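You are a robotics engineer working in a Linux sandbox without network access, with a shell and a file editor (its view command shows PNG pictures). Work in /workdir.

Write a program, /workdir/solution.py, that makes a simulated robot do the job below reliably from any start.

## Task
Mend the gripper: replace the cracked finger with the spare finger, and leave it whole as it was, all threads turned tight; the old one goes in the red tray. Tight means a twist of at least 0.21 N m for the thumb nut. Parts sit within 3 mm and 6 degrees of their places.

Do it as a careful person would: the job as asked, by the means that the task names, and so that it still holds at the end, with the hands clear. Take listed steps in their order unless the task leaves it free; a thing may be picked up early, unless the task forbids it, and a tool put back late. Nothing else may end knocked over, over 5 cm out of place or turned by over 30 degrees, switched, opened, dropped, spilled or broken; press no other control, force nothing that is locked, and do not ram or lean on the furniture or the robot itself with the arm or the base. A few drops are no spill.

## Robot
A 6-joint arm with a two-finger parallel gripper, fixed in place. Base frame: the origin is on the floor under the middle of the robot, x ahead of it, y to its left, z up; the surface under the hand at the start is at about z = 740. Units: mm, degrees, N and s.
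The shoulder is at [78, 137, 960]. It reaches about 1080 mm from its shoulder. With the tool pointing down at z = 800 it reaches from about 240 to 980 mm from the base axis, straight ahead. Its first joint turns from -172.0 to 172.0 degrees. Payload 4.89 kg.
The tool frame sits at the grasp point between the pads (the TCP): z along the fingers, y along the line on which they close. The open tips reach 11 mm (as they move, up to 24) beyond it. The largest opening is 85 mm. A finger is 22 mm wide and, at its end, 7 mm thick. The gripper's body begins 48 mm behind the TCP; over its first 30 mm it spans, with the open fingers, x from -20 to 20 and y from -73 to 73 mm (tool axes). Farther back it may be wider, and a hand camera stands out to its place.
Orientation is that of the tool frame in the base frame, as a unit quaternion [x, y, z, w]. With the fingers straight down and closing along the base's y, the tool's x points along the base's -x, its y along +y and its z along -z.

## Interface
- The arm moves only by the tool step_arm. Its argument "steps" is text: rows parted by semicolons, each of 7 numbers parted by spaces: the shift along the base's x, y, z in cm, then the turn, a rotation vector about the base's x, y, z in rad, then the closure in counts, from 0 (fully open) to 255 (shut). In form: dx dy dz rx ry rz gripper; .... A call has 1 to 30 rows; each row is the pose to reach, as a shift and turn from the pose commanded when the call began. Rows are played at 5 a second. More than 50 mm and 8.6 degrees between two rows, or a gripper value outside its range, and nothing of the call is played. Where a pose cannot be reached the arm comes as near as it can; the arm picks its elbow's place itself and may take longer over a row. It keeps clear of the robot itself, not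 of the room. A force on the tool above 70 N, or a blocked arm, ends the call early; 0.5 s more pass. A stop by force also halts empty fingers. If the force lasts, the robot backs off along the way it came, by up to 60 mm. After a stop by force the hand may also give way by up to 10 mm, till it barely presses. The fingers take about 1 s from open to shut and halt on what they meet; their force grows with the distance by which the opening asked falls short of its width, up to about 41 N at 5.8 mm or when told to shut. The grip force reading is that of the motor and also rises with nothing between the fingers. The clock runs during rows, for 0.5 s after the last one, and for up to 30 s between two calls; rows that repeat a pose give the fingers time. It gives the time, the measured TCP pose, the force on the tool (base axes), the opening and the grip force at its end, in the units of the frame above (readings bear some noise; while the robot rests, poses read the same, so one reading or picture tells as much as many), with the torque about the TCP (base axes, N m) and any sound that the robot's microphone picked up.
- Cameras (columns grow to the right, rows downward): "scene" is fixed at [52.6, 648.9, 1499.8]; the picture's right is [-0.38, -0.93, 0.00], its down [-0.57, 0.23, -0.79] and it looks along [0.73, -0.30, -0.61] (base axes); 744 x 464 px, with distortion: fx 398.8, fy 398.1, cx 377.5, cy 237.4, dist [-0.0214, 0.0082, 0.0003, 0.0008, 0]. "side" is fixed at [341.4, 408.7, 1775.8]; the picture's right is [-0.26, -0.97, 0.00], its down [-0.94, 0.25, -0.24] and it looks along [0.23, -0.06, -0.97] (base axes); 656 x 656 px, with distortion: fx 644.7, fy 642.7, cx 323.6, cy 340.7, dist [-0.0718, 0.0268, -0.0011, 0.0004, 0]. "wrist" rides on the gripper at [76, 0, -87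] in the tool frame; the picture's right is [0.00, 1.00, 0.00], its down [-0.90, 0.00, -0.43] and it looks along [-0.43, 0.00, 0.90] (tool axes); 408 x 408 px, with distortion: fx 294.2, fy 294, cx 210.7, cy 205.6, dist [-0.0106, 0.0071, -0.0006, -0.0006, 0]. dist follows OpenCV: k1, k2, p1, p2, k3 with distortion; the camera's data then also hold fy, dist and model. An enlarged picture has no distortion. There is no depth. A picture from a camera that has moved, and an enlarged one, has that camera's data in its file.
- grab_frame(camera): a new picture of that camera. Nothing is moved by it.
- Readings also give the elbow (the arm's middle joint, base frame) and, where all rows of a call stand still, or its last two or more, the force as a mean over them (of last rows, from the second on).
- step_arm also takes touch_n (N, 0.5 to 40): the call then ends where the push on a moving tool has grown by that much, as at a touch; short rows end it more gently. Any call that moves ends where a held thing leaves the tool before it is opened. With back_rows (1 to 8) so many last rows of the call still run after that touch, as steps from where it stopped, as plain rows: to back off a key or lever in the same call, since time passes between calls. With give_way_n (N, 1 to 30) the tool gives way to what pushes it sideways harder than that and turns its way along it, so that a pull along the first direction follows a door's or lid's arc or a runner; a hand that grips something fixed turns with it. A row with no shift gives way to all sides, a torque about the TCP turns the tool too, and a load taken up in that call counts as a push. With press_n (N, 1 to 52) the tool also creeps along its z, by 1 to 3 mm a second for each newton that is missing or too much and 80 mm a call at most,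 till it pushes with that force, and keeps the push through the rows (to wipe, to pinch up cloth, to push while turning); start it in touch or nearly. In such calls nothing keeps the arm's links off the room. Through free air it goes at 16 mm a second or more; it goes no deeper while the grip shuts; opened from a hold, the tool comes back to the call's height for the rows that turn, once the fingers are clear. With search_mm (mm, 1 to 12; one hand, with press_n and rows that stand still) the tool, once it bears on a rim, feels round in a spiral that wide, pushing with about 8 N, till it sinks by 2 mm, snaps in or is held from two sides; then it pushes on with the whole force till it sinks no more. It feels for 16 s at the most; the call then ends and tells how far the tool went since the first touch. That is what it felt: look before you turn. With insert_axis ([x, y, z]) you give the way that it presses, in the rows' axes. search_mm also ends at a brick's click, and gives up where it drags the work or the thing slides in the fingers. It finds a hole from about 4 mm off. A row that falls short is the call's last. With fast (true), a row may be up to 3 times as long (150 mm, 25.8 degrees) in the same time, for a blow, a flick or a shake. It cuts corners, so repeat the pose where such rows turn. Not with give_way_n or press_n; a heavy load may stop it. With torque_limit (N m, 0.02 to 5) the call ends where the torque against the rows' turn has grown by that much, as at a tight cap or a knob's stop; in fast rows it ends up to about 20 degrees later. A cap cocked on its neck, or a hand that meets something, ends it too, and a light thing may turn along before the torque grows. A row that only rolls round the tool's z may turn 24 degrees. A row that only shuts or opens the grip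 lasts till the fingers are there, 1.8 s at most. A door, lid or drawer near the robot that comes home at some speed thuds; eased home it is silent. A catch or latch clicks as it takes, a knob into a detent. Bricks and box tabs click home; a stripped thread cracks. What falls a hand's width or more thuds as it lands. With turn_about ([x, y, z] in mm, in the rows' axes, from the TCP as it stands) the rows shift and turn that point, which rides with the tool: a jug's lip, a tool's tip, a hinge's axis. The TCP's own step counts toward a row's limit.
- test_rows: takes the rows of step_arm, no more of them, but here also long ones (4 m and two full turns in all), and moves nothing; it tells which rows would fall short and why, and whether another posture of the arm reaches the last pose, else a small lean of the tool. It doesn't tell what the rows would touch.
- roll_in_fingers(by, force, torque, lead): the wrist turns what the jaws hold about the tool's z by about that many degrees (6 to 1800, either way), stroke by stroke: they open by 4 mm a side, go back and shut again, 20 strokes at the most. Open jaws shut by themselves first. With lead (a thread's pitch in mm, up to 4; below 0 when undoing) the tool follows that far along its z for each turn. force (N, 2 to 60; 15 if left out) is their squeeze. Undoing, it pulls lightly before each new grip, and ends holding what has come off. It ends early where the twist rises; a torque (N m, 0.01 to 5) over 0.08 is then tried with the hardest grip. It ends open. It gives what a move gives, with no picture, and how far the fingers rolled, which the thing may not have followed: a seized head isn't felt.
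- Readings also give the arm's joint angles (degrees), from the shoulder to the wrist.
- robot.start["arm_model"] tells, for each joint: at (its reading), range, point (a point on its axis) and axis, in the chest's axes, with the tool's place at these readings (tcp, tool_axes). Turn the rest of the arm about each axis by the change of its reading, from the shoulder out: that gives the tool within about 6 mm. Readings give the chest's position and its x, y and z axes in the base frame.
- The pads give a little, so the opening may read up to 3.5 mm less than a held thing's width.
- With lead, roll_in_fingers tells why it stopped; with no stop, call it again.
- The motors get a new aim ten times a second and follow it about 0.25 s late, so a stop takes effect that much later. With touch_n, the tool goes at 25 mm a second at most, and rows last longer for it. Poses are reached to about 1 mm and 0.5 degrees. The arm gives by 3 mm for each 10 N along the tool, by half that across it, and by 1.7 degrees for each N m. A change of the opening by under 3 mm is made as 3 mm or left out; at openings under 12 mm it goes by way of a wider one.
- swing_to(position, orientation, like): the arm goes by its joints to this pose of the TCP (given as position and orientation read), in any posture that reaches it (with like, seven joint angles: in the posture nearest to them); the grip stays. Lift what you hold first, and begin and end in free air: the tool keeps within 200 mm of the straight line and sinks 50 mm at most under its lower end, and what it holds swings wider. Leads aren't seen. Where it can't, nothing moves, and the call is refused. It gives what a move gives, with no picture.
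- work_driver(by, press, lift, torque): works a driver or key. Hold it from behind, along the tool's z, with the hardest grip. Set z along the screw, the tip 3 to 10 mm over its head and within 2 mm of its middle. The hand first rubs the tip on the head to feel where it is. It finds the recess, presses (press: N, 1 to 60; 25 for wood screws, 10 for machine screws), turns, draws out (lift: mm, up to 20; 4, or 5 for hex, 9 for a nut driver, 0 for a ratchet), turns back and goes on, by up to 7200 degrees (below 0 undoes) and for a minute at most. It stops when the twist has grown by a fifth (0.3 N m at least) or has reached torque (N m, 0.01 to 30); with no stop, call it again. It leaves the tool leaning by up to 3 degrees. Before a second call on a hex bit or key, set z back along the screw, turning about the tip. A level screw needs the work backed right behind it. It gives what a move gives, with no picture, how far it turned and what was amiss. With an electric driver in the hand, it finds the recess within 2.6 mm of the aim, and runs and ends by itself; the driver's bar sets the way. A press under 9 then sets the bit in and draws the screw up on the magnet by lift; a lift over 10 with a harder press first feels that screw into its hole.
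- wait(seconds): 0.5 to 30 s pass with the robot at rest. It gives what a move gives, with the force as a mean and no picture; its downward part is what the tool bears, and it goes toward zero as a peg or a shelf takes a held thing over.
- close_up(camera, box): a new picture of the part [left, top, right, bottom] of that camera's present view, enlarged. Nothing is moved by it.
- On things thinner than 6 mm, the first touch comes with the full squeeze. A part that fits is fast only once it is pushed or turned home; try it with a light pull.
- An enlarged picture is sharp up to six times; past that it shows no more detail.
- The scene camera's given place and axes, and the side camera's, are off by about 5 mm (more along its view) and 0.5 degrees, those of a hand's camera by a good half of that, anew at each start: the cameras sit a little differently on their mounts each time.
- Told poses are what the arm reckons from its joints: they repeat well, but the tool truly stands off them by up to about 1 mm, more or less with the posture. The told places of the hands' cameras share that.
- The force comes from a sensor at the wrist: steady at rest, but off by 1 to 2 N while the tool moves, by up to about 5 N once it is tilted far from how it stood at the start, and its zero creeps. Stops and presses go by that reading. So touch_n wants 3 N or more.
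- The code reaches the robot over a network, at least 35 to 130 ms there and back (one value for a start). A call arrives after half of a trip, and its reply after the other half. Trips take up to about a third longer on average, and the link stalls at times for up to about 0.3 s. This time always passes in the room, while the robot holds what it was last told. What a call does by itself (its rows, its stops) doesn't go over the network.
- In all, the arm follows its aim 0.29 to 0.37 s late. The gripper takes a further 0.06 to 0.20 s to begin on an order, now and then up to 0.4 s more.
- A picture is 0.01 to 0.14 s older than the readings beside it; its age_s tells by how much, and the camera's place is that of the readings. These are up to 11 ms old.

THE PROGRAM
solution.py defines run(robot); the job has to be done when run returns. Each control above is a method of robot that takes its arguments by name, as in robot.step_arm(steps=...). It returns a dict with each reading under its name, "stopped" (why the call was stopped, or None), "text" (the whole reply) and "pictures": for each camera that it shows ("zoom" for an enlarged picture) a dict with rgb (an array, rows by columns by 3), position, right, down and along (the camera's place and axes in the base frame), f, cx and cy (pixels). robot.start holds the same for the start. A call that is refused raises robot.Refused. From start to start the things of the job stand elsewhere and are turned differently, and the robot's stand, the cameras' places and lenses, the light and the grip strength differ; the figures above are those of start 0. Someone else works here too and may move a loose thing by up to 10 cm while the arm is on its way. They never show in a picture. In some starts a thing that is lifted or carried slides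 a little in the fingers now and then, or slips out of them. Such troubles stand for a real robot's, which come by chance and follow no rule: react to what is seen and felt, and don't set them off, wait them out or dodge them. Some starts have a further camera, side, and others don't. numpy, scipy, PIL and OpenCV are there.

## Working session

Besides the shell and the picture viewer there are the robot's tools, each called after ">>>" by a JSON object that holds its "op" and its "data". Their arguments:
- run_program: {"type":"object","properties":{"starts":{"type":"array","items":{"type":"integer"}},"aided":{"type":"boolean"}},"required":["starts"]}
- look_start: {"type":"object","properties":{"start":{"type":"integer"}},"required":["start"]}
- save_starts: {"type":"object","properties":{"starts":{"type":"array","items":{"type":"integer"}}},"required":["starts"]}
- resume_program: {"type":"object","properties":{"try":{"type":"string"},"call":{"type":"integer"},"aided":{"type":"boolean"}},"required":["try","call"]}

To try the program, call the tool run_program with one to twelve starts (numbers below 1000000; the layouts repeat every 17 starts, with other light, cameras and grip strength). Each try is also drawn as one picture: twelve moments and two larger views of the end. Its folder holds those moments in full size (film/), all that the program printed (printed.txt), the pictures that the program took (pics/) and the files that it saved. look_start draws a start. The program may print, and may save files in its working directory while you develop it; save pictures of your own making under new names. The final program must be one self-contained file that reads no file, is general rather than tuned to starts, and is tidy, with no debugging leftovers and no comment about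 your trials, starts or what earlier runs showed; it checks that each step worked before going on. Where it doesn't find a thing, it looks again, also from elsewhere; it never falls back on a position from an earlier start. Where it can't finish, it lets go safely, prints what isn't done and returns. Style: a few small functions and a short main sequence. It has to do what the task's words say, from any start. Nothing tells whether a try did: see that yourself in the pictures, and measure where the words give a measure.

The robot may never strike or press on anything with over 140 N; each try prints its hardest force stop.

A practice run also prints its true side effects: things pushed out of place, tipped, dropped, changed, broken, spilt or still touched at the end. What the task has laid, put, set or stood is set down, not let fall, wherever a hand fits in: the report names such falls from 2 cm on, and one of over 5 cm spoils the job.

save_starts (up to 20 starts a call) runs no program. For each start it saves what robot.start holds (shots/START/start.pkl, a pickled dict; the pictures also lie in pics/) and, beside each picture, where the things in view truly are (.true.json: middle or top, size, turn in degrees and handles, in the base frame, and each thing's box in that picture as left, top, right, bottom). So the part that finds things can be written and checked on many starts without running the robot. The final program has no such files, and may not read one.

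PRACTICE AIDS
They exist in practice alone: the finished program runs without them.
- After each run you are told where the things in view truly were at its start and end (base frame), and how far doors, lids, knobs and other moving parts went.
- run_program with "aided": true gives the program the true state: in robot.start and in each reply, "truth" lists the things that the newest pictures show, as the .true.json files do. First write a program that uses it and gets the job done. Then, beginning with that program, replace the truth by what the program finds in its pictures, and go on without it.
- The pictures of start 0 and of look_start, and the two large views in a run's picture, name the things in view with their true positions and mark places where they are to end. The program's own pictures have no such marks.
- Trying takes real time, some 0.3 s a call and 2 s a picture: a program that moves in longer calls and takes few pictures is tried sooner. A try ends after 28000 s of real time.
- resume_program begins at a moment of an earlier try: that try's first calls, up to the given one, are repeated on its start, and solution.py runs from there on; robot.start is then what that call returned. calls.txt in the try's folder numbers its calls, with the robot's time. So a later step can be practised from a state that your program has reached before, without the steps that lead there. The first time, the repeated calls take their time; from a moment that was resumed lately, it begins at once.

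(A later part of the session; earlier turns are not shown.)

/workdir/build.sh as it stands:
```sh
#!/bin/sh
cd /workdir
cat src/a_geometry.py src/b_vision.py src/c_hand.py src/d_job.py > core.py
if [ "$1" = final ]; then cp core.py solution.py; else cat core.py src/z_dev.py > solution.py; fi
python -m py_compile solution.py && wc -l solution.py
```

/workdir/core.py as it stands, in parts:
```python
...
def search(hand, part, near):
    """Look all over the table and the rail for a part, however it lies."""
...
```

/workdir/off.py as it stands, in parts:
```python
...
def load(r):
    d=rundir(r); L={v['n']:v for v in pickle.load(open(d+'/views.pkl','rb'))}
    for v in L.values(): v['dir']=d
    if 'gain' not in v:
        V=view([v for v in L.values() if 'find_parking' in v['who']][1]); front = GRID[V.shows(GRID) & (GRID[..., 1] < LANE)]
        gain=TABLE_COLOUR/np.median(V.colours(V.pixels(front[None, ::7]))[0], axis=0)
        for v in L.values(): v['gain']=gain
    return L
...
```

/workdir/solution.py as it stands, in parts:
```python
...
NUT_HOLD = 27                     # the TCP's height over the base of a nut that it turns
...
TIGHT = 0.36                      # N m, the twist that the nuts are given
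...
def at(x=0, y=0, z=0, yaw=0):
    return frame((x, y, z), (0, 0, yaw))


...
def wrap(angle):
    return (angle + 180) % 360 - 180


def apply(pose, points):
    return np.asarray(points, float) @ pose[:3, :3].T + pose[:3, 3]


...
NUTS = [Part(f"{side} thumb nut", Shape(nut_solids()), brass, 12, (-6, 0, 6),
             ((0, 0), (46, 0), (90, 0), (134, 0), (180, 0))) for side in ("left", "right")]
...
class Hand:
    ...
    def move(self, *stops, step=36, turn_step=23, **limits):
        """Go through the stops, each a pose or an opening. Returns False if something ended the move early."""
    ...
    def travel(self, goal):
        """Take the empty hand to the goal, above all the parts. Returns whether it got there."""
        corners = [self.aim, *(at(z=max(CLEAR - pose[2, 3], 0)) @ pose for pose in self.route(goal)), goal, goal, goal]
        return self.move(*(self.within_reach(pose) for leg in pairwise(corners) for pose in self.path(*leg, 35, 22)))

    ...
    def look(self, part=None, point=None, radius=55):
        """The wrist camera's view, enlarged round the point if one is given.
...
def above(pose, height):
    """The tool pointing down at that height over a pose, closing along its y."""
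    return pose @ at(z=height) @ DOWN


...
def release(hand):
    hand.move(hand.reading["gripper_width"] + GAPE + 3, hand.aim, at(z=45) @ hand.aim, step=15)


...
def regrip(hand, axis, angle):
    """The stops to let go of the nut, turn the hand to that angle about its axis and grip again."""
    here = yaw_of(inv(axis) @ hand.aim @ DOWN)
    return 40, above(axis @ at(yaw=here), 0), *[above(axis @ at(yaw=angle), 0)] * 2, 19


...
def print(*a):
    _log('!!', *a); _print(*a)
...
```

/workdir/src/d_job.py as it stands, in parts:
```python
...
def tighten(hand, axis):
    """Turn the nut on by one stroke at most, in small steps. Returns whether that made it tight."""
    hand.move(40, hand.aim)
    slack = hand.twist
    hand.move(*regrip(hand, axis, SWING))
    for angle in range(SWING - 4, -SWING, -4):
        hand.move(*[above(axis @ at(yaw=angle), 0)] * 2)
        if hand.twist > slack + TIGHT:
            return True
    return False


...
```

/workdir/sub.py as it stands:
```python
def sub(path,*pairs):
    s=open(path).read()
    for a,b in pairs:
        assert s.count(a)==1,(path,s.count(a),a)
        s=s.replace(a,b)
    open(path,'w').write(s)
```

```bash
cd /workdir && cat x_tight.py; cat runs/016_start7/printed.txt | tail -20 | cut -c1-250; grep -A70 -m1 "_after\|AFTER" runs/016_start7/log.txt | cut -c1-170 | tail -5;  tail -50 runs/016_start7/log.txt | sed -E 's/\[[-0-9.]+ [-0-9.]+ ([0-9.]+) \| (yaw [-0-9.]+)[^]]*\]/z\1 \2/' | cut -c1-130
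```

```text
_REPLAY = ('/workdir/runs/015_start7/calls.pkl', 372)
def _yaw(hand, nut):
    hand.look()
    return [t['yaw'] for t in hand.robot.truth if 'nut' in t['name'] and norm(apply(inv(hand.origin), t['centre'])[:2] - hand.seats[nut][:2, 3]) < 10]
def _after(hand):
    for nut in NUTS[::-1]:
        axis = hand.seats[nut] @ at(z=NUT_HOLD)
        hand.move(45); hand.travel(above(axis, 40)); hand.move(above(axis, 0), step=8)
        a = 20
        hand.move(*regrip(hand, axis, a))
        if hand.reading['gripper_width'] > 29:
            a = 42; hand.move(*regrip(hand, axis, a))
        out = 'w %.1f yaw %s:' % (hand.reading['gripper_width'], _yaw(hand, nut))
        for k in range(1, 16):
            hand.move(*[above(axis @ at(yaw=a - 1.5 * k), 0)] * 3)
            out += ' | %.1f %.2f %s' % (wrap(yaw_of(inv(axis) @ hand.pose @ DOWN) - a), hand.twist, _yaw(hand, nut))
            if hand.twist > 0.55: break
        release(hand, 40)
        print(out, 'after', _yaw(hand, nut))
Setback: the spare finger did not get to its place.
The gripper is mended.
w 28.5 yaw [-75.0]: | -1.6 -0.19 [-75.0] | -2.6 -0.08 [-74.0] | -4.0 0.22 [-75.0] | -5.2 0.37 [-75.0] | -6.7 0.32 [-76.0] | -8.1 0.45 [-77.0] | -9.4 0.39 [-78.0] | -11.0 0.43 [-79.0] | -12.3 0.46 [-80.0] | -13.9 0.49 [-80.0] | -15.4 0.41 [-80.0] | -1
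w 28.1 yaw [-91.0]: | -0.5 0.37 [-92.0] | -2.0 0.40 [-93.0] | -3.4 0.39 [-94.0] | -4.8 0.43 [-95.0] | -6.1 0.47 [-97.0] | -7.9 0.63 [-98.0] after [-98.0]
calls 429 sim 1080.0 real 1136
383 t1036 run/move r3  z93.30 yaw -141.99 F[1.1, 0.2, 0.1] M[0.01, 0.08, 0.22] w27.8 g28  
384 grab_frame run/look
385 t1037 run/move r3  z93.30 yaw -143.17 F[0.1, -0.1, 0.6] M[0.04, 0.21, 0.37] w27.8 g28  
386 grab_frame run/look
387 t1038 run/move r3  z93.20 yaw -144.65 F[0.5, -0.2, 0.4] M[0.0, 0.35, 0.32] w27.8 g28  
388 grab_frame run/look
389 t1040 run/move r3  z93.20 yaw -146.09 F[2.0, 0.3, 0.2] M[0.03, -0.02, 0.45] w28.1 g28  
390 grab_frame run/look
391 t1042 run/move r3  z93.10 yaw -147.42 F[-1.9, -0.6, 1.4] M[0.0, -0.29, 0.39] w28.1 g28  
392 grab_frame run/look
393 t1043 run/move r3  z93.00 yaw -148.96 F[-0.2, 0.0, 0.4] M[-0.05, 0.16, 0.43] w28.1 g28  
394 grab_frame run/look
395 t1044 run/move r3  z92.90 yaw -150.29 F[-1.6, 0.7, 1.1] M[-0.11, 0.02, 0.46] w28.1 g28  
396 grab_frame run/look
397 t1046 run/move r3  z92.70 yaw -151.89 F[0.3, 3.2, 0.2] M[0.03, 0.1, 0.49] w28.5 g29  
398 grab_frame run/look
399 t1048 run/move r3  z92.60 yaw -153.38 F[-0.6, 3.4, 0.6] M[-0.03, 0.06, 0.41] w28.5 g29  
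400 grab_frame run/look
401 t1049 run/move r3  z92.30 yaw -154.97 F[-0.9, 3.1, -0.1] M[-0.07, 0.09, 0.38] w28.9 g30  
402 grab_frame run/look
403 t1051 run/move r3  z92.10 yaw -156.46 F[1.0, 3.0, 0.3] M[0.08, -0.05, 0.39] w28.9 g30  
404 grab_frame run/look
405 t1053 run/move r3  z92.00 yaw -158.28 F[-1.0, -0.5, 0.0] M[-0.02, 0.19, 0.3] w29.2 g31  
406 grab_frame run/look
407 t1054 run/move r3  z91.90 yaw -159.67 F[0.4, -0.5, -1.4] M[-0.02, 0.26, 0.37] w29.2 g31  
408 grab_frame run/look
409 t1058 run/release/move r6  z137.70 yaw -160.25 F[-0.1, 0.0, -0.2] M[0.01, -0.02, -0.03] w40.0 g0  
410 grab_frame run/look
!! w 28.5 yaw [-75.0]: | -1.6 -0.19 [-75.0] | -2.6 -0.08 [-74.0] | -4.0 0.22 [-75.0] | -5.2 0.37 [-75.0] | -6.7 0.32 [-76.0] | -8.
411 t1059 run/move r1  z137.70 yaw -160.25 F[-0.5, -0.2, -0.3] M[0.03, -0.08, -0.03] w44.0 g0  
412 t1063 run/travel/move r18  z132.60 yaw -179.71 F[0.0, -0.6, 0.5] M[0.08, -0.01, -0.01] w44.0 g0  
413 t1065 run/move r6  z93.10 yaw -179.71 F[0.5, -0.1, 0.3] M[0.01, 0.06, -0.01] w44.0 g0  
414 t1069 run/move r5  z93.30 yaw -159.51 F[2.4, 1.0, 0.4] M[0.18, -0.06, -0.04] w28.1 g33  
415 grab_frame run/look
416 t1070 run/move r3  z93.20 yaw -160.50 F[2.7, 0.9, 0.2] M[0.09, 0.11, 0.37] w28.1 g33  
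417 grab_frame run/look
418 t1072 run/move r3  z93.20 yaw -161.97 F[-0.4, -1.4, 1.4] M[0.16, -0.27, 0.4] w28.1 g34  
419 grab_frame run/look
420 t1073 run/move r3  z93.20 yaw -163.36 F[2.5, 0.8, 0.5] M[-0.05, 0.44, 0.39] w28.1 g33  
421 grab_frame run/look
422 t1075 run/move r3  z93.10 yaw -164.83 F[3.0, 1.1, 0.4] M[0.1, -0.04, 0.43] w28.1 g34  
423 grab_frame run/look
424 t1076 run/move r3  z93.00 yaw -166.14 F[2.5, 1.8, 0.3] M[-0.05, 0.13, 0.47] w28.1 g34  
425 grab_frame run/look
426 t1078 run/move r3  z93.00 yaw -167.95 F[-1.3, -1.2, 1.7] M[-0.07, -0.13, 0.63] w28.1 g34  
427 grab_frame run/look
428 t1080 run/release/move r6  z137.70 yaw -168.91 F[0.5, 0.4, -0.2] M[-0.04, 0.07, -0.03] w40.0 g0  
429 grab_frame run/look
!! w 28.1 yaw [-91.0]: | -0.5 0.37 [-92.0] | -2.0 0.40 [-93.0] | -3.4 0.39 [-94.0] | -4.8 0.43 [-95.0] | -6.1 0.47 [-97.0] | -7.9 
!! calls 429 sim 1080.0 real 1136
```

```bash
cd /workdir && cat > x_tight2.py <<'E'

def _yaw(hand, nut):
    hand.look()
    return [t['yaw'] for t in hand.robot.truth if 'nut' in t['name'] and norm(apply(inv(hand.origin), t['centre'])[:2] - hand.seats[nut][:2, 3]) < 10][0]
def _after(hand):
    for nut in NUTS[::-1]:
        axis = hand.seats[nut] @ at(z=NUT_HOLD)
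        hand.move(45); hand.travel(above(axis, 40)); hand.move(above(axis, 0), step=8)
        ws = {}
        for a in (20, 26, 32, 38, 44):
            hand.move(*regrip(hand, axis, a)); ws[a] = hand.reading['gripper_width']
        a = min(ws, key=ws.get) + 2
        hand.move(*regrip(hand, axis, a)); y0 = _yaw(hand, nut)
        out = 'y%.0f:' % y0
        for k in range(1, 13):
            hand.move(*[above(axis @ at(yaw=a - 1.2 * k), 0)] * 3); tw = hand.twist; y = wrap(y0 - _yaw(hand, nut))
            out += ' %.0f/%.0f' % (100 * tw, y)
            if y >= 4: break
        if nut is NUTS[0]:
            top = 0
            for j in range(1, 40):
                hand.move(*[above(axis @ at(yaw=a - 1.2 * k - 2.5 * j), 0)] * 2); top = max(top, hand.twist)
                if 'crack' in hand.reading['text']: out += ' CRACK'; break
            out += ' | top %.2f last %.2f turned %.0f' % (top, hand.twist, wrap(y0 - _yaw(hand, nut)))
        release(hand)
        print(out)
E
./build.sh && cat x_tight2.py >> solution.py && python -m py_compile solution.py
```

```text
1267 solution.py
```

>>> {"op": "run_program", "data": {"starts": [131,146,130,53151,138,142], "aided": true}}

```text
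start 131: the program ran to its end; ended at 1128 s after 478 calls; force stops 0; side effects: none; picture: runs/039_start131/film.png
truly, at the start (base frame, mm): blue finger middle [740.0, 480.0, 820.0], turned -90.0 degrees; blue finger middle [740.0, 415.0, 820.0], turned -90.0 degrees; blue finger middle [740.0, 350.0, 820.0], turned -90.0 degrees; spare finger middle [675.0, 125.0, 772.0], turned -52.0 degrees; blue finger middle [740.0, 220.0, 820.0], turned -90.0 degrees; keeper plate middle [740.0, 350.0, 809.0], turned -90.0 degrees; thumb nut middle [740.0, 528.0, 815.0], turned -90.0 degrees; thumb nut middle [740.0, 172.0, 815.0], turned -90.0 degrees; cracked finger middle [740.0, 285.0, 820.0], turned -90.0 degrees; red tray top [663.0, 571.0, 744.0], turned 88.0 degrees; green tray middle [675.0, 125.0, 750.0], turned -52.0 degrees
truly, at the end (base frame, mm): blue finger middle [740.0, 480.0, 820.0], turned -90.0 degrees; blue finger middle [740.0, 415.0, 820.0], turned -90.0 degrees; blue finger middle [740.0, 350.0, 820.0], turned -90.0 degrees; spare finger middle [740.0, 285.0, 820.0], turned -90.0 degrees; blue finger middle [740.0, 220.0, 820.0], turned -90.0 degrees; keeper plate middle [741.0, 351.0, 809.0], turned -90.0 degrees; thumb nut middle [740.0, 528.0, 815.0], turned -103.0 degrees; thumb nut middle [740.0, 172.0, 815.0], turned -95.0 degrees; cracked finger middle [663.0, 571.0, 772.0], turned -92.0 degrees; red tray top [663.0, 571.0, 744.0], turned 88.0 degrees; red tray middle [663.0, 571.0, 750.0], turned 88.0 degrees; leaflet middle [998.0, 336.0, 873.0], turned -89.0 degrees; box of seals middle [1125.0, 650.0, 760.0], turned -93.0 degrees; green tray middle [675.0, 125.0, 750.0], turned -52.0 degrees; box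 of springs middle [1129.0, 718.0, 764.0], turned -88.0 degrees
The gripper is mended.
y-91: 16/0 37/0 39/1 44/2 41/3 38/3 40/4
y-94: -8/0 -2/0 13/0 23/0 35/1 45/1 41/2 48/3 42/3 50/3 39/4 | top 0.54 last 0.39 turned 9
calls 478 sim 1127.5 real 1260

start 146: the program ran to its end; ended at 1186 s after 488 calls; force stops 0; side effects: none; picture: runs/039_start146/film.png
truly, at the start (base frame, mm): blue finger middle [690.0, 430.0, 820.0], turned -90.0 degrees; blue finger middle [690.0, 365.0, 820.0], turned -90.0 degrees; blue finger middle [690.0, 300.0, 820.0], turned -90.0 degrees; spare finger middle [665.0, 7.0, 772.0], turned -126.0 degrees; blue finger middle [690.0, 170.0, 820.0], turned -90.0 degrees; keeper plate middle [690.0, 300.0, 809.0], turned -90.0 degrees; thumb nut middle [690.0, 478.0, 815.0], turned -90.0 degrees; thumb nut middle [690.0, 122.0, 815.0], turned -90.0 degrees; cracked finger middle [690.0, 235.0, 820.0], turned -90.0 degrees; red tray top [678.0, 525.0, 744.0], turned 37.0 degrees; green tray middle [665.0, 7.0, 750.0], turned -126.0 degrees
truly, at the end (base frame, mm): blue finger middle [690.0, 430.0, 820.0], turned -90.0 degrees; blue finger middle [690.0, 365.0, 820.0], turned -90.0 degrees; blue finger middle [690.0, 300.0, 820.0], turned -90.0 degrees; spare finger middle [690.0, 235.0, 820.0], turned -90.0 degrees; blue finger middle [690.0, 170.0, 820.0], turned -90.0 degrees; keeper plate middle [690.0, 301.0, 809.0], turned -90.0 degrees; thumb nut middle [690.0, 478.0, 815.0], turned -101.0 degrees; thumb nut middle [690.0, 122.0, 815.0], turned -94.0 degrees; cracked finger middle [680.0, 535.0, 772.0], turned 97.0 degrees; red tray top [678.0, 525.0, 744.0], turned 37.0 degrees; red tray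 middle [678.0, 525.0, 750.0], turned 37.0 degrees; leaflet middle [898.0, 239.0, 873.0], turned -84.0 degrees; box of seals middle [1075.0, 600.0, 760.0], turned -93.0 degrees; box of springs middle [1079.0, 668.0, 764.0], turned -88.0 degrees
Setback: the right thumb nut could not be gripped.
The gripper is mended.
y-90: 31/1 43/1 41/2 36/3 48/3 48/4
y-90: 31/0 39/1 49/2 49/3 43/3 44/4 | top 0.79 last 0.79 turned 11
calls 488 sim 1185.6 real 1288

start 130: the program ran to its end; ended at 1211 s after 497 calls; force stops 0; side effects: none; picture: runs/039_start130/film.png
truly, at the start (base frame, mm): blue finger middle [640.0, 380.0, 820.0], turned -90.0 degrees; blue finger middle [640.0, 315.0, 820.0], turned -90.0 degrees; blue finger middle [640.0, 250.0, 820.0], turned -90.0 degrees; spare finger middle [770.0, -58.0, 772.0], turned -61.0 degrees; blue finger middle [640.0, 120.0, 820.0], turned -90.0 degrees; keeper plate middle [640.0, 250.0, 809.0], turned -90.0 degrees; thumb nut middle [640.0, 428.0, 815.0], turned -90.0 degrees; thumb nut middle [640.0, 72.0, 815.0], turned -90.0 degrees; cracked finger middle [640.0, 185.0, 820.0], turned -90.0 degrees; red tray top [602.0, 467.0, 744.0], turned 67.0 degrees; red tray middle [602.0, 467.0, 750.0], turned 67.0 degrees; leaflet middle [858.0, 322.0, 873.0], turned -91.0 degrees
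truly, at the end (base frame, mm): blue finger middle [640.0, 380.0, 820.0], turned -90.0 degrees; blue finger middle [640.0, 315.0, 820.0], turned -90.0 degrees; blue finger middle [640.0, 250.0, 820.0], turned -90.0 degrees; spare finger middle [640.0, 185.0, 820.0], turned -90.0 degrees; blue finger middle [640.0, 120.0, 820.0], turned -90.0 degrees; keeper plate middle [640.0, 251.0, 809.0], turned -90.0 degrees; thumb nut middle [640.0, 428.0, 815.0], turned -103.0 degrees; thumb nut middle [640.0, 72.0, 815.0], turned -91.0 degrees; cracked finger middle [587.0, 473.0, 772.0], turned -23.0 degrees; red tray top [602.0, 467.0, 744.0], turned 67.0 degrees; red tray middle [602.0, 467.0, 750.0], turned 67.0 degrees; leaflet middle [858.0, 322.0, 873.0], turned -91.0 degrees
Setback: the spare finger does not go into its place.
Setback: the spare finger did not get to its place.
The gripper is mended.
y-87: -11/0 16/1 30/1 28/1 33/2 44/3 39/4
y-91: 26/0 34/0 42/1 46/2 47/3 47/4 | top 0.74 last 0.52 turned 12
calls 497 sim 1211.4 real 1358

start 53151: the program ran to its end; ended at 1109 s after 466 calls; force stops 0; side effects: none; picture: runs/039_start53151/film.png
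truly, at the start (base frame, mm): blue finger middle [740.0, 480.0, 820.0], turned -90.0 degrees; blue finger middle [740.0, 415.0, 820.0], turned -90.0 degrees; blue finger middle [740.0, 350.0, 820.0], turned -90.0 degrees; spare finger middle [632.0, 45.0, 772.0], turned -84.0 degrees; blue finger middle [740.0, 220.0, 820.0], turned -90.0 degrees; keeper plate middle [740.0, 350.0, 809.0], turned -90.0 degrees; thumb nut middle [740.0, 528.0, 815.0], turned -90.0 degrees; thumb nut middle [740.0, 172.0, 815.0], turned -90.0 degrees; cracked finger middle [740.0, 285.0, 820.0], turned -90.0 degrees; red tray top [752.0, 564.0, 744.0], turned 124.0 degrees
truly, at the end (base frame, mm): blue finger middle [740.0, 480.0, 820.0], turned -90.0 degrees; blue finger middle [740.0, 415.0, 820.0], turned -90.0 degrees; blue finger middle [740.0, 350.0, 820.0], turned -90.0 degrees; spare finger middle [740.0, 285.0, 820.0], turned -90.0 degrees; blue finger middle [740.0, 220.0, 820.0], turned -90.0 degrees; keeper plate middle [740.0, 350.0, 809.0], turned -90.0 degrees; thumb nut middle [740.0, 528.0, 815.0], turned -109.0 degrees; thumb nut middle [740.0, 172.0, 815.0], turned -92.0 degrees; cracked finger middle [750.0, 582.0, 772.0], turned 95.0 degrees; red tray top [752.0, 564.0, 744.0], turned 124.0 degrees; red tray middle [752.0, 564.0, 750.0], turned 124.0 degrees; leaflet middle [1020.0, 329.0, 873.0], turned -90.0 degrees; box of seals middle [1125.0, 650.0, 760.0], turned -93.0 degrees; box of springs middle [1129.0, 718.0, 764.0], turned -88.0 degrees
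The gripper is mended.
y-88: -10/0 15/0 13/0 28/1 26/2 30/2 27/3 40/4
y-88: -8/0 20/0 26/0 35/1 26/2 39/2 40/3 45/4 | top 0.79 last 0.01 turned 21
calls 466 sim 1109.1 real 1197

start 138: the program ran to its end; ended at 1160 s after 462 calls; force stops 0; side effects: none; picture: runs/039_start138/film.png
truly, at the start (base frame, mm): blue finger middle [640.0, 430.0, 820.0], turned -90.0 degrees; blue finger middle [640.0, 365.0, 820.0], turned -90.0 degrees; blue finger middle [640.0, 300.0, 820.0], turned -90.0 degrees; spare finger middle [538.0, 41.0, 772.0], turned -111.0 degrees; blue finger middle [640.0, 170.0, 820.0], turned -90.0 degrees; keeper plate middle [640.0, 300.0, 809.0], turned -90.0 degrees; thumb nut middle [640.0, 478.0, 815.0], turned -90.0 degrees; thumb nut middle [640.0, 122.0, 815.0], turned -90.0 degrees; cracked finger middle [640.0, 235.0, 820.0], turned -90.0 degrees; red tray top [672.0, 547.0, 744.0], turned -106.0 degrees; green tray middle [538.0, 41.0, 750.0], turned -111.0 degrees
truly, at the end (base frame, mm): blue finger middle [640.0, 430.0, 820.0], turned -90.0 degrees; blue finger middle [640.0, 365.0, 820.0], turned -90.0 degrees; blue finger middle [640.0, 300.0, 820.0], turned -90.0 degrees; spare finger middle [640.0, 235.0, 820.0], turned -90.0 degrees; blue finger middle [640.0, 170.0, 820.0], turned -90.0 degrees; keeper plate middle [640.0, 300.0, 809.0], turned -90.0 degrees; thumb nut middle [640.0, 478.0, 815.0], turned -100.0 degrees; thumb nut middle [640.0, 122.0, 815.0], turned -95.0 degrees; cracked finger middle [672.0, 548.0, 772.0], turned -75.0 degrees; red tray top [672.0, 547.0, 744.0], turned -106.0 degrees; red tray middle [672.0, 547.0, 750.0], turned -106.0 degrees; leaflet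 middle [908.0, 313.0, 873.0], turned -80.0 degrees; box of seals middle [1025.0, 600.0, 760.0], turned -93.0 degrees; box of springs middle [1029.0, 668.0, 764.0], turned -88.0 degrees
The gripper is mended.
y-91: 32/0 38/0 31/1 42/2 49/3 42/3 34/4
y-90: 29/0 38/1 44/2 42/2 40/3 41/4 | top 0.61 last 0.50 turned 10
calls 462 sim 1159.7 real 1198

start 142: the program ran to its end; ended at 1134 s after 463 calls; force stops 0; side effects: none; picture: runs/039_start142/film.png
truly, at the start (base frame, mm): blue finger middle [640.0, 530.0, 820.0], turned -90.0 degrees; blue finger middle [640.0, 465.0, 820.0], turned -90.0 degrees; blue finger middle [640.0, 400.0, 820.0], turned -90.0 degrees; spare finger middle [539.0, 232.0, 772.0], turned -111.0 degrees; blue finger middle [640.0, 270.0, 820.0], turned -90.0 degrees; keeper plate middle [640.0, 400.0, 809.0], turned -90.0 degrees; thumb nut middle [640.0, 578.0, 815.0], turned -90.0 degrees; thumb nut middle [640.0, 222.0, 815.0], turned -90.0 degrees; cracked finger middle [640.0, 335.0, 820.0], turned -90.0 degrees; red tray top [663.0, 656.0, 744.0], turned 75.0 degrees; green tray middle [539.0, 232.0, 750.0], turned -111.0 degrees
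truly, at the end (base frame, mm): blue finger middle [640.0, 530.0, 820.0], turned -90.0 degrees; blue finger middle [640.0, 465.0, 820.0], turned -90.0 degrees; blue finger middle [640.0, 400.0, 820.0], turned -90.0 degrees; spare finger middle [640.0, 335.0, 820.0], turned -90.0 degrees; blue finger middle [640.0, 270.0, 820.0], turned -90.0 degrees; keeper plate middle [640.0, 401.0, 809.0], turned -90.0 degrees; thumb nut middle [640.0, 578.0, 815.0], turned -107.0 degrees; thumb nut middle [640.0, 222.0, 815.0], turned -96.0 degrees; cracked finger middle [663.0, 656.0, 772.0], turned -74.0 degrees; red tray top [663.0, 656.0, 744.0], turned 75.0 degrees; red tray middle [663.0, 656.0, 750.0], turned 75.0 degrees; leaflet middle [879.0, 425.0, 873.0], turned -94.0 degrees; green tray middle [539.0, 232.0, 750.0], turned -111.0 degrees; box of seals middle [1025.0, 700.0, 760.0], turned -93.0 degrees; box of springs middle [1029.0, 768.0, 764.0], turned -88.0 degrees
The gripper is mended.
y-91: 14/0 33/0 32/1 42/2 48/3 46/3 48/5
y-87: -14/0 13/0 21/1 19/1 31/2 35/3 40/4 | top 0.81 last -0.02 turned 20
calls 463 sim 1133.5 real 1265
```

```bash
cd /workdir && python - <<'E'
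from sub import sub
sub('src/d_job.py',('''    """Turn the nut on by one stroke at most, in small steps. Returns whether that made it tight."""
    hand.move(40, hand.aim)
    slack = hand.twist
''','''    """Turn the nut on by one stroke at most, till the twist is high enough in two of its small steps."""
    hand.move(40, hand.aim)
    slack, high = hand.twist, 0
'''),('''        if hand.twist > slack + TIGHT:
            return True
''','''        high += hand.twist > slack + TIGHT
        if high == 2:
            return True
'''))
sub('x_tight2.py',("        if nut is NUTS[0]:","        if False:"),("if y >= 4","if y >= 3"))
E
./build.sh && cat x_tight2.py >> solution.py && python -m py_compile solution.py; grep -B22 -A3 "does not go into" runs/039_start130/log.txt | cut -c1-190;  grep -h "run_down/move" runs/03[5-8]*/log.txt | grep -v torque_limit | awk '{print $(NF-1), $NF}' | sed 's/[wg]//g' | awk '$1>29.5{print $2}' | sort -n | uniq -c | tr '\n' ' '
```

```text
1268 solution.py
151 t486 locate/travel/move r29  [308.07 129.71 111.80 | yaw -149.92 zx -0.41 zy -0.03] F[-0.2, 0.7, -0.1] M[-0.08, -0.03, 0.0] w26.8 g0  
152 close_up locate/close_look/look
    fit spare finger [308.35 129.68 3.73 | yaw 29.50 zx -0.33 zy -0.28] tilt 0 agree [0.77] (0.4s) truth centre [308.07 129.81  32.  ] yaw 29 tilt 0 z [ 4. 60.]
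>> grasp ['spare finger', '[308.35 129.68 3.73 | yaw -150.50 zx -0.33 zy -0.28]', '[308.13 129.50 41.73 | yaw 29.50 zx 0.33 zy 0.28]', ''] real 567
153 t488 fetch/grasp/move r1  [308.17 129.71 111.90 | yaw -149.92 zx -0.41 zy -0.03] F[-0.3, 0.6, 0.1] M[-0.06, -0.05, 0.01] w26.8 g0  
154 t490 grasp/travel/move r6  [307.57 128.71 149.70 | yaw -150.44 zx -0.43 zy -0.28] F[-0.4, -0.1, -0.6] M[0.05, -0.09, -0.02] w26.8 g0  
155 t491 grasp/align/move r2  [308.17 129.81 149.70 | yaw -150.44 zx -0.47 zy -0.12] F[0.1, 0.5, 0.1] M[-0.07, 0.0, -0.02] w26.8 g0  
156 t492 grasp/align/move r2  [307.27 129.61 151.00 | yaw -150.44 zx 0.10 zy -0.06] F[-0.7, 0.0, -0.6] M[0.02, -0.11, -0.02] w26.8 g0  
157 t497 fetch/grasp/move r19 {'touch_n': 8} [307.57 129.61 42.40 | yaw -150.44 zx 0.10 zy -0.06] F[0.0, 0.0, 0.7] M[0.04, 0.0, 0.0] w26.8 g0  
158 t498 fetch/grasp/move r2  [307.57 129.61 42.50 | yaw -150.44 zx -0.06 zy -0.10] F[0.0, -0.1, 0.7] M[0.05, -0.02, 0.0] w13.9 g31  
<< grasp [-0.00 -0.00 38.00 | yaw -0.00 zx 0.00 zy 0.00]
159 t510 insert/carry/move r30  [125.39 -70.42 77.70 | yaw -172.64 zx 0.16 zy 0.01] F[-0.6, -0.3, -2.0] M[0.05, -0.1, -0.02] w13.9 g32  
160 t513 insert/carry/move r11  [64.92 0.01 128.40 | yaw -179.94 zx 0.49 zy -0.16] F[-1.1, 0.6, 0.0] M[-0.08, -0.17, -0.01] w14.4 g32  
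>> slide_of [] real 599
161 close_up slide_of/close_look/look
    fit spare finger [69.84 -0.21 79.25 | yaw -179.91 zx 0.51 zy -0.41] tilt 1 agree [0.55] (1.0s) truth centre [67.02 -1.1  89.  ] yaw -0 tilt 3 z [ 61. 118.]
<< slide_of [ 5.34  0.   11.11]
>> lower ['[65.00 0.00 52.00 | yaw 180.00 zx 0.00 zy 0.00]', ''] real 601
162 t516 lower/align/move r2  [59.62 0.21 128.70 | yaw 179.98 zx -0.16 zy 0.16] F[0.2, -1.7, 0.4] M[0.1, 0.0, -0.03] w14.4 g32  
163 t517 lower/align/move r2  [59.92 0.21 128.40 | yaw 179.98 zx -0.24 zy 0.08] F[-0.2, -2.0, 1.6] M[0.09, -0.09, -0.03] w14.4 g32  
164 t518 insert/lower/move r14 {'touch_n': 9} [60.72 0.31 127.20 | yaw 179.82 zx -0.49 zy 0.00] F[-1.0, -0.9, 0.5] M[-0.12, -0.13, -0.02] w13.9 g33 STOP stopped in row 4: the force on the to
<< lower 26.09171348283718
!! Setback: the spare finger does not go into its place.
165 t526 set_down/carry/move r23  [-6.24 -150.57 79.70 | yaw -179.62 zx 0.49 zy -0.32] F[-2.1, -0.8, 8.5] M[0.03, -0.04, 0.02] w0.0 g3  
!! Setback: the spare finger did not get to its place.
>> find_parking [] real 619
      1 30      23 31      58 32      98 33      45 34      53 35      52 36      83 37      62 38      42 39      69 40      68 41      87 42     122 43      39 44       1 45 
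```

>>> {"op": "run_program", "data": {"starts": [7,130,53151,142,75153,140], "aided": true}}

```text
start 7: the program ran to its end; ended at 1098 s after 431 calls; force stops 0; side effects: none; picture: runs/040_start7/film.png
truly, at the start (base frame, mm): blue finger middle [690.0, 580.0, 820.0], turned -90.0 degrees; blue finger middle [690.0, 515.0, 820.0], turned -90.0 degrees; blue finger middle [690.0, 450.0, 820.0], turned -90.0 degrees; spare finger middle [737.0, 142.0, 772.0], turned -119.0 degrees; blue finger middle [690.0, 320.0, 820.0], turned -90.0 degrees; keeper plate middle [690.0, 450.0, 809.0], turned -90.0 degrees; thumb nut middle [690.0, 628.0, 815.0], turned -90.0 degrees; thumb nut middle [690.0, 272.0, 815.0], turned -90.0 degrees; cracked finger middle [690.0, 385.0, 820.0], turned -90.0 degrees; red tray top [587.0, 605.0, 744.0], turned -38.0 degrees; red tray middle [587.0, 605.0, 750.0], turned -38.0 degrees
truly, at the end (base frame, mm): blue finger middle [690.0, 580.0, 820.0], turned -90.0 degrees; blue finger middle [690.0, 515.0, 820.0], turned -90.0 degrees; blue finger middle [690.0, 450.0, 820.0], turned -90.0 degrees; spare finger middle [690.0, 385.0, 820.0], turned -90.0 degrees; blue finger middle [690.0, 320.0, 820.0], turned -90.0 degrees; keeper plate middle [691.0, 450.0, 809.0], turned -90.0 degrees; thumb nut middle [690.0, 628.0, 815.0], turned -97.0 degrees; thumb nut middle [690.0, 272.0, 815.0], turned -85.0 degrees; cracked finger middle [587.0, 604.0, 772.0], turned -98.0 degrees; red tray top [587.0, 605.0, 744.0], turned -38.0 degrees; red tray middle [587.0, 605.0, 750.0], turned -38.0 degrees; leaflet middle [948.0, 490.0, 873.0], turned -90.0 degrees; box of seals middle [1075.0, 750.0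, 760.0], turned -93.0 degrees; box of springs middle [1079.0, 818.0, 764.0], turned -88.0 degrees
The gripper is mended.
y-82: -9/0 -3/0 15/0 22/1 26/1 25/2 40/2 37/3
y-94: -17/0 -7/0 18/0 26/0 31/1 38/1 48/2 51/2 51/2 50/3
calls 431 sim 1098.3 real 1269

start 130: the program ran to its end; ended at 1175 s after 457 calls; force stops 0; side effects: none; picture: runs/040_start130/film.png
truly, at the start (base frame, mm): blue finger middle [640.0, 380.0, 820.0], turned -90.0 degrees; blue finger middle [640.0, 315.0, 820.0], turned -90.0 degrees; blue finger middle [640.0, 250.0, 820.0], turned -90.0 degrees; spare finger middle [770.0, -58.0, 772.0], turned -61.0 degrees; blue finger middle [640.0, 120.0, 820.0], turned -90.0 degrees; keeper plate middle [640.0, 250.0, 809.0], turned -90.0 degrees; thumb nut middle [640.0, 428.0, 815.0], turned -90.0 degrees; thumb nut middle [640.0, 72.0, 815.0], turned -90.0 degrees; cracked finger middle [640.0, 185.0, 820.0], turned -90.0 degrees; red tray top [602.0, 467.0, 744.0], turned 67.0 degrees; red tray middle [602.0, 467.0, 750.0], turned 67.0 degrees; leaflet middle [858.0, 322.0, 873.0], turned -91.0 degrees
truly, at the end (base frame, mm): blue finger middle [640.0, 380.0, 820.0], turned -90.0 degrees; blue finger middle [640.0, 315.0, 820.0], turned -90.0 degrees; blue finger middle [640.0, 250.0, 820.0], turned -90.0 degrees; spare finger middle [640.0, 185.0, 820.0], turned -90.0 degrees; blue finger middle [640.0, 120.0, 820.0], turned -90.0 degrees; keeper plate middle [641.0, 251.0, 809.0], turned -90.0 degrees; thumb nut middle [640.0, 428.0, 815.0], turned -94.0 degrees; thumb nut middle [640.0, 72.0, 815.0], turned 41.0 degrees; cracked finger middle [587.0, 473.0, 772.0], turned -23.0 degrees;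 red tray top [602.0, 467.0, 744.0], turned 67.0 degrees; red tray middle [602.0, 467.0, 750.0], turned 67.0 degrees; leaflet middle [858.0, 322.0, 873.0], turned -91.0 degrees
Setback: the right thumb nut did not get to its place.
The gripper is mended.
y44: 29/0 25/1 41/1 45/2 43/3
y-91: 18/0 34/1 39/1 43/2 39/3
calls 457 sim 1174.8 real 1278

start 53151: the program ran to its end; ended at 1070 s after 432 calls; force stops 0; side effects: none; picture: runs/040_start53151/film.png
truly, at the start (base frame, mm): blue finger middle [740.0, 480.0, 820.0], turned -90.0 degrees; blue finger middle [740.0, 415.0, 820.0], turned -90.0 degrees; blue finger middle [740.0, 350.0, 820.0], turned -90.0 degrees; spare finger middle [632.0, 45.0, 772.0], turned -84.0 degrees; blue finger middle [740.0, 220.0, 820.0], turned -90.0 degrees; keeper plate middle [740.0, 350.0, 809.0], turned -90.0 degrees; thumb nut middle [740.0, 528.0, 815.0], turned -90.0 degrees; thumb nut middle [740.0, 172.0, 815.0], turned -90.0 degrees; cracked finger middle [740.0, 285.0, 820.0], turned -90.0 degrees; red tray top [752.0, 564.0, 744.0], turned 124.0 degrees
truly, at the end (base frame, mm): blue finger middle [740.0, 480.0, 820.0], turned -91.0 degrees; blue finger middle [740.0, 415.0, 820.0], turned -90.0 degrees; blue finger middle [740.0, 350.0, 820.0], turned -90.0 degrees; spare finger middle [740.0, 285.0, 820.0], turned -90.0 degrees; blue finger middle [740.0, 220.0, 820.0], turned -91.0 degrees; keeper plate middle [740.0, 351.0, 809.0], turned -90.0 degrees; thumb nut middle [740.0, 528.0, 815.0], turned -94.0 degrees; thumb nut middle [740.0, 172.0, 815.0], turned -101.0 degrees; cracked finger middle [751.0, 582.0, 772.0], turned 95.0 degrees; red tray top [752.0, 564.0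, 744.0], turned 125.0 degrees; red tray middle [752.0, 564.0, 750.0], turned 125.0 degrees; leaflet middle [1020.0, 329.0, 873.0], turned -90.0 degrees; box of seals middle [1125.0, 650.0, 760.0], turned -93.0 degrees; box of springs middle [1129.0, 718.0, 764.0], turned -88.0 degrees
The gripper is mended.
y-98: 0/0 -8/0 -21/0 -15/0 -10/0 23/0 35/0 48/0 44/1 54/2 50/2 69/3
y-91: 24/0 43/1 36/1 50/2 40/3
calls 432 sim 1070.2 real 1197

start 142: the program ran to its end; ended at 1225 s after 482 calls; force stops 0; side effects: none; picture: runs/040_start142/film.png
truly, at the start (base frame, mm): blue finger middle [640.0, 530.0, 820.0], turned -90.0 degrees; blue finger middle [640.0, 465.0, 820.0], turned -90.0 degrees; blue finger middle [640.0, 400.0, 820.0], turned -90.0 degrees; spare finger middle [539.0, 232.0, 772.0], turned -111.0 degrees; blue finger middle [640.0, 270.0, 820.0], turned -90.0 degrees; keeper plate middle [640.0, 400.0, 809.0], turned -90.0 degrees; thumb nut middle [640.0, 578.0, 815.0], turned -90.0 degrees; thumb nut middle [640.0, 222.0, 815.0], turned -90.0 degrees; cracked finger middle [640.0, 335.0, 820.0], turned -90.0 degrees; red tray top [663.0, 656.0, 744.0], turned 75.0 degrees; green tray middle [539.0, 232.0, 750.0], turned -111.0 degrees
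truly, at the end (base frame, mm): blue finger middle [640.0, 530.0, 820.0], turned -90.0 degrees; blue finger middle [640.0, 465.0, 820.0], turned -90.0 degrees; blue finger middle [640.0, 400.0, 820.0], turned -90.0 degrees; spare finger middle [640.0, 335.0, 820.0], turned -90.0 degrees; blue finger middle [640.0, 270.0, 820.0], turned -90.0 degrees; keeper plate middle [640.0, 401.0, 809.0], turned -90.0 degrees; thumb nut middle [640.0, 578.0, 815.0], turned -89.0 degrees; thumb nut middle [640.0, 222.0, 815.0], turned -97.0 degrees; cracked finger middle [664.0, 655.0, 772.0], turned -74.0 degrees; red tray top [663.0, 656.0, 744.0], turned 75.0 degrees; red tray middle [663.0, 656.0, 750.0], turned 75.0 degrees; leaflet middle [879.0, 425.0, 873.0], turned -94.0 degrees; green tray middle [539.0, 232.0, 750.0], turned -111.0 degrees; box of seals middle [1025.0, 700.0, 760.0], turned -93.0 degrees; box of springs middle [1029.0, 768.0, 764.0], turned -88.0 degrees
Setback: the keeper plate did not get to its place.
The gripper is mended.
y-94: -7/0 9/0 31/0 32/0 40/1 44/2 57/2 48/3
y-86: 5/0 35/0 35/1 41/1 59/2 52/3
calls 482 sim 1224.8 real 1360

start 75153: the program ran to its end; ended at 1210 s after 466 calls; force stops 0; side effects: none; picture: runs/040_start75153/film.png
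truly, at the start (base frame, mm): blue finger middle [380.0, -640.0, 820.0], turned 180.0 degrees; blue finger middle [315.0, -640.0, 820.0], turned 180.0 degrees; blue finger middle [250.0, -640.0, 820.0], turned 180.0 degrees; spare finger middle [48.0, -515.0, 772.0], turned -149.0 degrees; blue finger middle [120.0, -640.0, 820.0], turned 180.0 degrees; keeper plate middle [250.0, -640.0, 809.0], turned 180.0 degrees; thumb nut middle [428.0, -640.0, 815.0], turned -180.0 degrees; thumb nut middle [72.0, -640.0, 815.0], turned -180.0 degrees; cracked finger middle [185.0, -640.0, 820.0], turned 180.0 degrees; red tray top [464.0, -625.0, 744.0], turned 144.0 degrees; red tray middle [464.0, -625.0, 750.0], turned 144.0 degrees; green tray middle [48.0, -515.0, 750.0], turned -149.0 degrees
truly, at the end (base frame, mm): blue finger middle [380.0, -640.0, 820.0], turned 180.0 degrees; blue finger middle [315.0, -640.0, 820.0], turned 180.0 degrees; blue finger middle [250.0, -640.0, 820.0], turned 180.0 degrees; spare finger middle [185.0, -640.0, 820.0], turned 180.0 degrees; blue finger middle [120.0, -640.0, 820.0], turned -180.0 degrees; keeper plate middle [251.0, -640.0, 809.0], turned -180.0 degrees; thumb nut middle [428.0, -640.0, 815.0], turned 174.0 degrees; thumb nut middle [72.0, -640.0, 815.0], turned 173.0 degrees; cracked finger middle [486.0, -631.0, 772.0], turned -7.0 degrees; red tray top [464.0, -625.0, 744.0], turned 144.0 degrees; red tray middle [464.0, -625.0, 750.0], turned 144.0 degrees; leaflet middle [225.0, -916.0, 873.0], turned -170.0 degrees; box of seals middle [550.0, -1025.0, 760.0], turned 177.0 degrees; green tray middle [48.0, -515.0, 750.0], turned -149.0 degrees; box of springs middle [618.0, -1029.0, 764.0], turned -178.0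 degrees
Setback: the keeper plate did not get to its place.
The gripper is mended.
y176: -10/0 13/0 23/0 18/0 30/0 41/1 44/1 44/2 44/3
y177: -13/0 6/0 28/1 32/1 35/1 52/2 52/3
calls 466 sim 1209.5 real 1347

start 140: the program ran to its end; ended at 1222 s after 464 calls; force stops 0; side effects: none; picture: runs/040_start140/film.png
truly, at the start (base frame, mm): blue finger middle [640.0, 480.0, 820.0], turned -90.0 degrees; blue finger middle [640.0, 415.0, 820.0], turned -90.0 degrees; blue finger middle [640.0, 350.0, 820.0], turned -90.0 degrees; spare finger middle [750.0, 72.0, 772.0], turned -123.0 degrees; blue finger middle [640.0, 220.0, 820.0], turned -90.0 degrees; keeper plate middle [640.0, 350.0, 809.0], turned -90.0 degrees; thumb nut middle [640.0, 528.0, 815.0], turned -90.0 degrees; thumb nut middle [640.0, 172.0, 815.0], turned -90.0 degrees; cracked finger middle [640.0, 285.0, 820.0], turned -90.0 degrees; red tray top [545.0, 543.0, 744.0], turned 94.0 degrees; red tray middle [545.0, 543.0, 750.0], turned 94.0 degrees
truly, at the end (base frame, mm): blue finger middle [640.0, 480.0, 820.0], turned -90.0 degrees; blue finger middle [640.0, 415.0, 820.0], turned -90.0 degrees; blue finger middle [640.0, 350.0, 820.0], turned -90.0 degrees; spare finger middle [640.0, 285.0, 820.0], turned -90.0 degrees; blue finger middle [640.0, 220.0, 820.0], turned -90.0 degrees; keeper plate middle [641.0, 351.0, 809.0], turned -90.0 degrees; thumb nut middle [640.0, 528.0, 815.0], turned -108.0 degrees; thumb nut middle [640.0, 172.0, 815.0], turned -96.0 degrees; cracked finger middle [546.0, 543.0, 772.0], turned -86.0 degrees; red tray top [545.0, 543.0, 744.0], turned 94.0 degrees; red tray middle [545.0, 543.0, 750.0], turned 94.0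 degrees; leaflet middle [866.0, 441.0, 873.0], turned -90.0 degrees; box of springs middle [1029.0, 718.0, 764.0], turned -88.0 degrees
Setback: the left thumb nut could not be gripped.
The gripper is mended.
y-93: -4/0 9/0 22/0 29/0 36/1 47/1 48/2 52/3
y-105: 39/0 44/1 42/1 48/1 50/2 28/2 35/2 36/3
calls 464 sim 1222.0 real 1405
```

```bash
cd /workdir && cat > tw.py <<'E'
import re,glob,sys
for d in sorted(glob.glob('runs/%03d_start*'%int(sys.argv[1]))):
    out=None
    for l in open(d+'/log.txt'):
        if l.startswith('>> tighten'): out=[]
        elif l.startswith('<< tighten'): print(d[9:],' '.join(out),l.split()[-1]); out=None
        elif out is not None and ' M[' in l:
            out.append('%.0f(%s)'%(100*float(re.search(r'M\[([^]]*)\]',l)[1].split(',')[2]),re.search(r' w([\d.]+)',l)[1][1:]))
        elif l.startswith('!! y'): print('     ',l.strip())
E
python tw.py 40; python - <<'E'
import pickle
C=pickle.load(open('/workdir/runs/040_start7/calls.pkl','rb'))
r=[c for c in C[1:] if c[0]=='step_arm' and abs(c[1]['moment'][2])>.3][0][1]; print(r['text'][:900])
E
```

```text
start130 -1(0.0) 0(0.0) 15(0.0) 17(0.0) 6(9.5) 11(9.5) 3(9.2) -4(8.3) 2(8.1) 36(7.6) 41(7.6) True
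start130 -1(0.0) 0(0.0) 11(0.0) 17(0.0) 13(9.5) 3(9.2) 0(8.8) 8(8.1) 19(7.6) 37(7.6) 40(7.6) True
      !! y44: 29/0 25/1 41/1 45/2 43/3
      !! y-91: 18/0 34/1 39/1 43/2 39/3
start140 2(9.7) 5(9.4) 16(9.4) 25(9.4) 33(9.4) 28(0.1) 24(0.1) 11(9.4) 13(9.4) 1(8.8) -7(8.5) 15(7.6) 35(7.6) 57(7.6) 63(7.9) True
start140 0(9.7) -1(0.1) 12(9.4) 17(9.4) 11(9.4) 1(8.8) -5(8.5) 18(7.6) 27(7.6) 35(7.6) 41(7.6) 56(7.9) True
      !! y-93: -4/0 9/0 22/0 29/0 36/1 47/1 48/2 52/3
      !! y-105: 39/0 44/1 42/1 48/1 50/2 28/2 35/2 36/3
start142 -3(0.0) -3(9.2) 0(8.8) -13(8.4) 11(8.0) 19(8.0) 14(7.6) 33(7.6) 32(7.6) 49(7.6) True
start142 -4(0.0) -2(9.6) 11(9.6) 15(9.6) 7(9.6) 1(9.2) -13(8.4) 13(8.0) 21(7.6) 28(7.6) 40(7.6) 48(8.0) True
      !! y-94: -7/0 9/0 31/0 32/0 40/1 44/2 57/2 48/3
      !! y-86: 5/0 35/0 35/1 41/1 59/2 52/3
start53151 1(0.0) 1(0.1) 13(0.1) 13(0.1) 18(9.4) 13(9.1) 3(8.8) -12(7.9) 31(7.6) 38(7.6) 48(7.6) True
start53151 0(0.0) 3(0.1) 14(0.1) 32(0.1) 34(0.1) 31(0.1) 20(9.4) 5(9.1) -2(8.5) -4(7.9) 33(7.6) 49(7.6) 64(7.9) True
      !! y-98: 0/0 -8/0 -21/0 -15/0 -10/0 23/0 35/0 48/0 44/1 54/2 50/2 69/3
      !! y-91: 24/0 43/1 36/1 50/2 40/3
start7 -1(9.6) 3(9.6) 8(9.6) 14(9.6) 10(9.6) 2(8.9) -7(8.5) 20(8.1) 23(7.8) 29(7.8) 43(7.8) 48(8.1) True
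start7 -3(0.0) 0(9.6) 6(9.2) -3(8.5) 3(8.1) 16(8.1) 27(7.8) 39(7.8) 36(8.1) True
      !! y-82: -9/0 -3/0 15/0 22/1 26/1 25/2 40/2 37/3
      !! y-94: -17/0 -7/0 18/0 26/0 31/1 38/1 48/2 51/2 51/2 50/3
start75153 -1(9.7) 2(0.0) 15(0.0) 21(0.0) 10(9.6) 6(9.2) -2(8.8) -11(7.9) 20(7.5) 35(7.5) 41(7.5) 41(7.9) True
start75153 0(9.7) 4(0.0) 11(0.0) 18(0.0) 12(9.6) 3(9.2) -3(8.8) -13(7.9) 14(7.5) 33(7.5) 46(7.5) 50(7.9) True
      !! y176: -10/0 13/0 23/0 18/0 30/0 41/1 44/1 44/2 44/3
      !! y177: -13/0 6/0 28/1 32/1 35/1 52/2 52/3
time_s: 828.1
position: [689.8, 628.5, 834.1]
orientation: [0.823, -0.568, 0.0, 0.0]
ft_force: [1.7, 1.0, 0.1]
moment: [-0.01, 0.12, 0.43]
gripper_width: 27.8
grasp_force: 29.1
joint angles: [36.3, 66.9, 0.0, 30.6, 97.5, 90.0, -74.5]
elbow: [370.9, 237.0, 1127.0]
joints allow a turn about the tool's z of: [240.0, -100.0]
chest position: [-0.0, -0.0, 960.0]
chest axes: [[1.0, 0.0, 0.0], [0.0, 1.0, 0.0], [0.0, 0.0, 1.0]]
```

```bash
cd /workdir && ./build.sh && mkdir -p old/v41 && cp src/* old/v41/
```

```text
1268 solution.py
```

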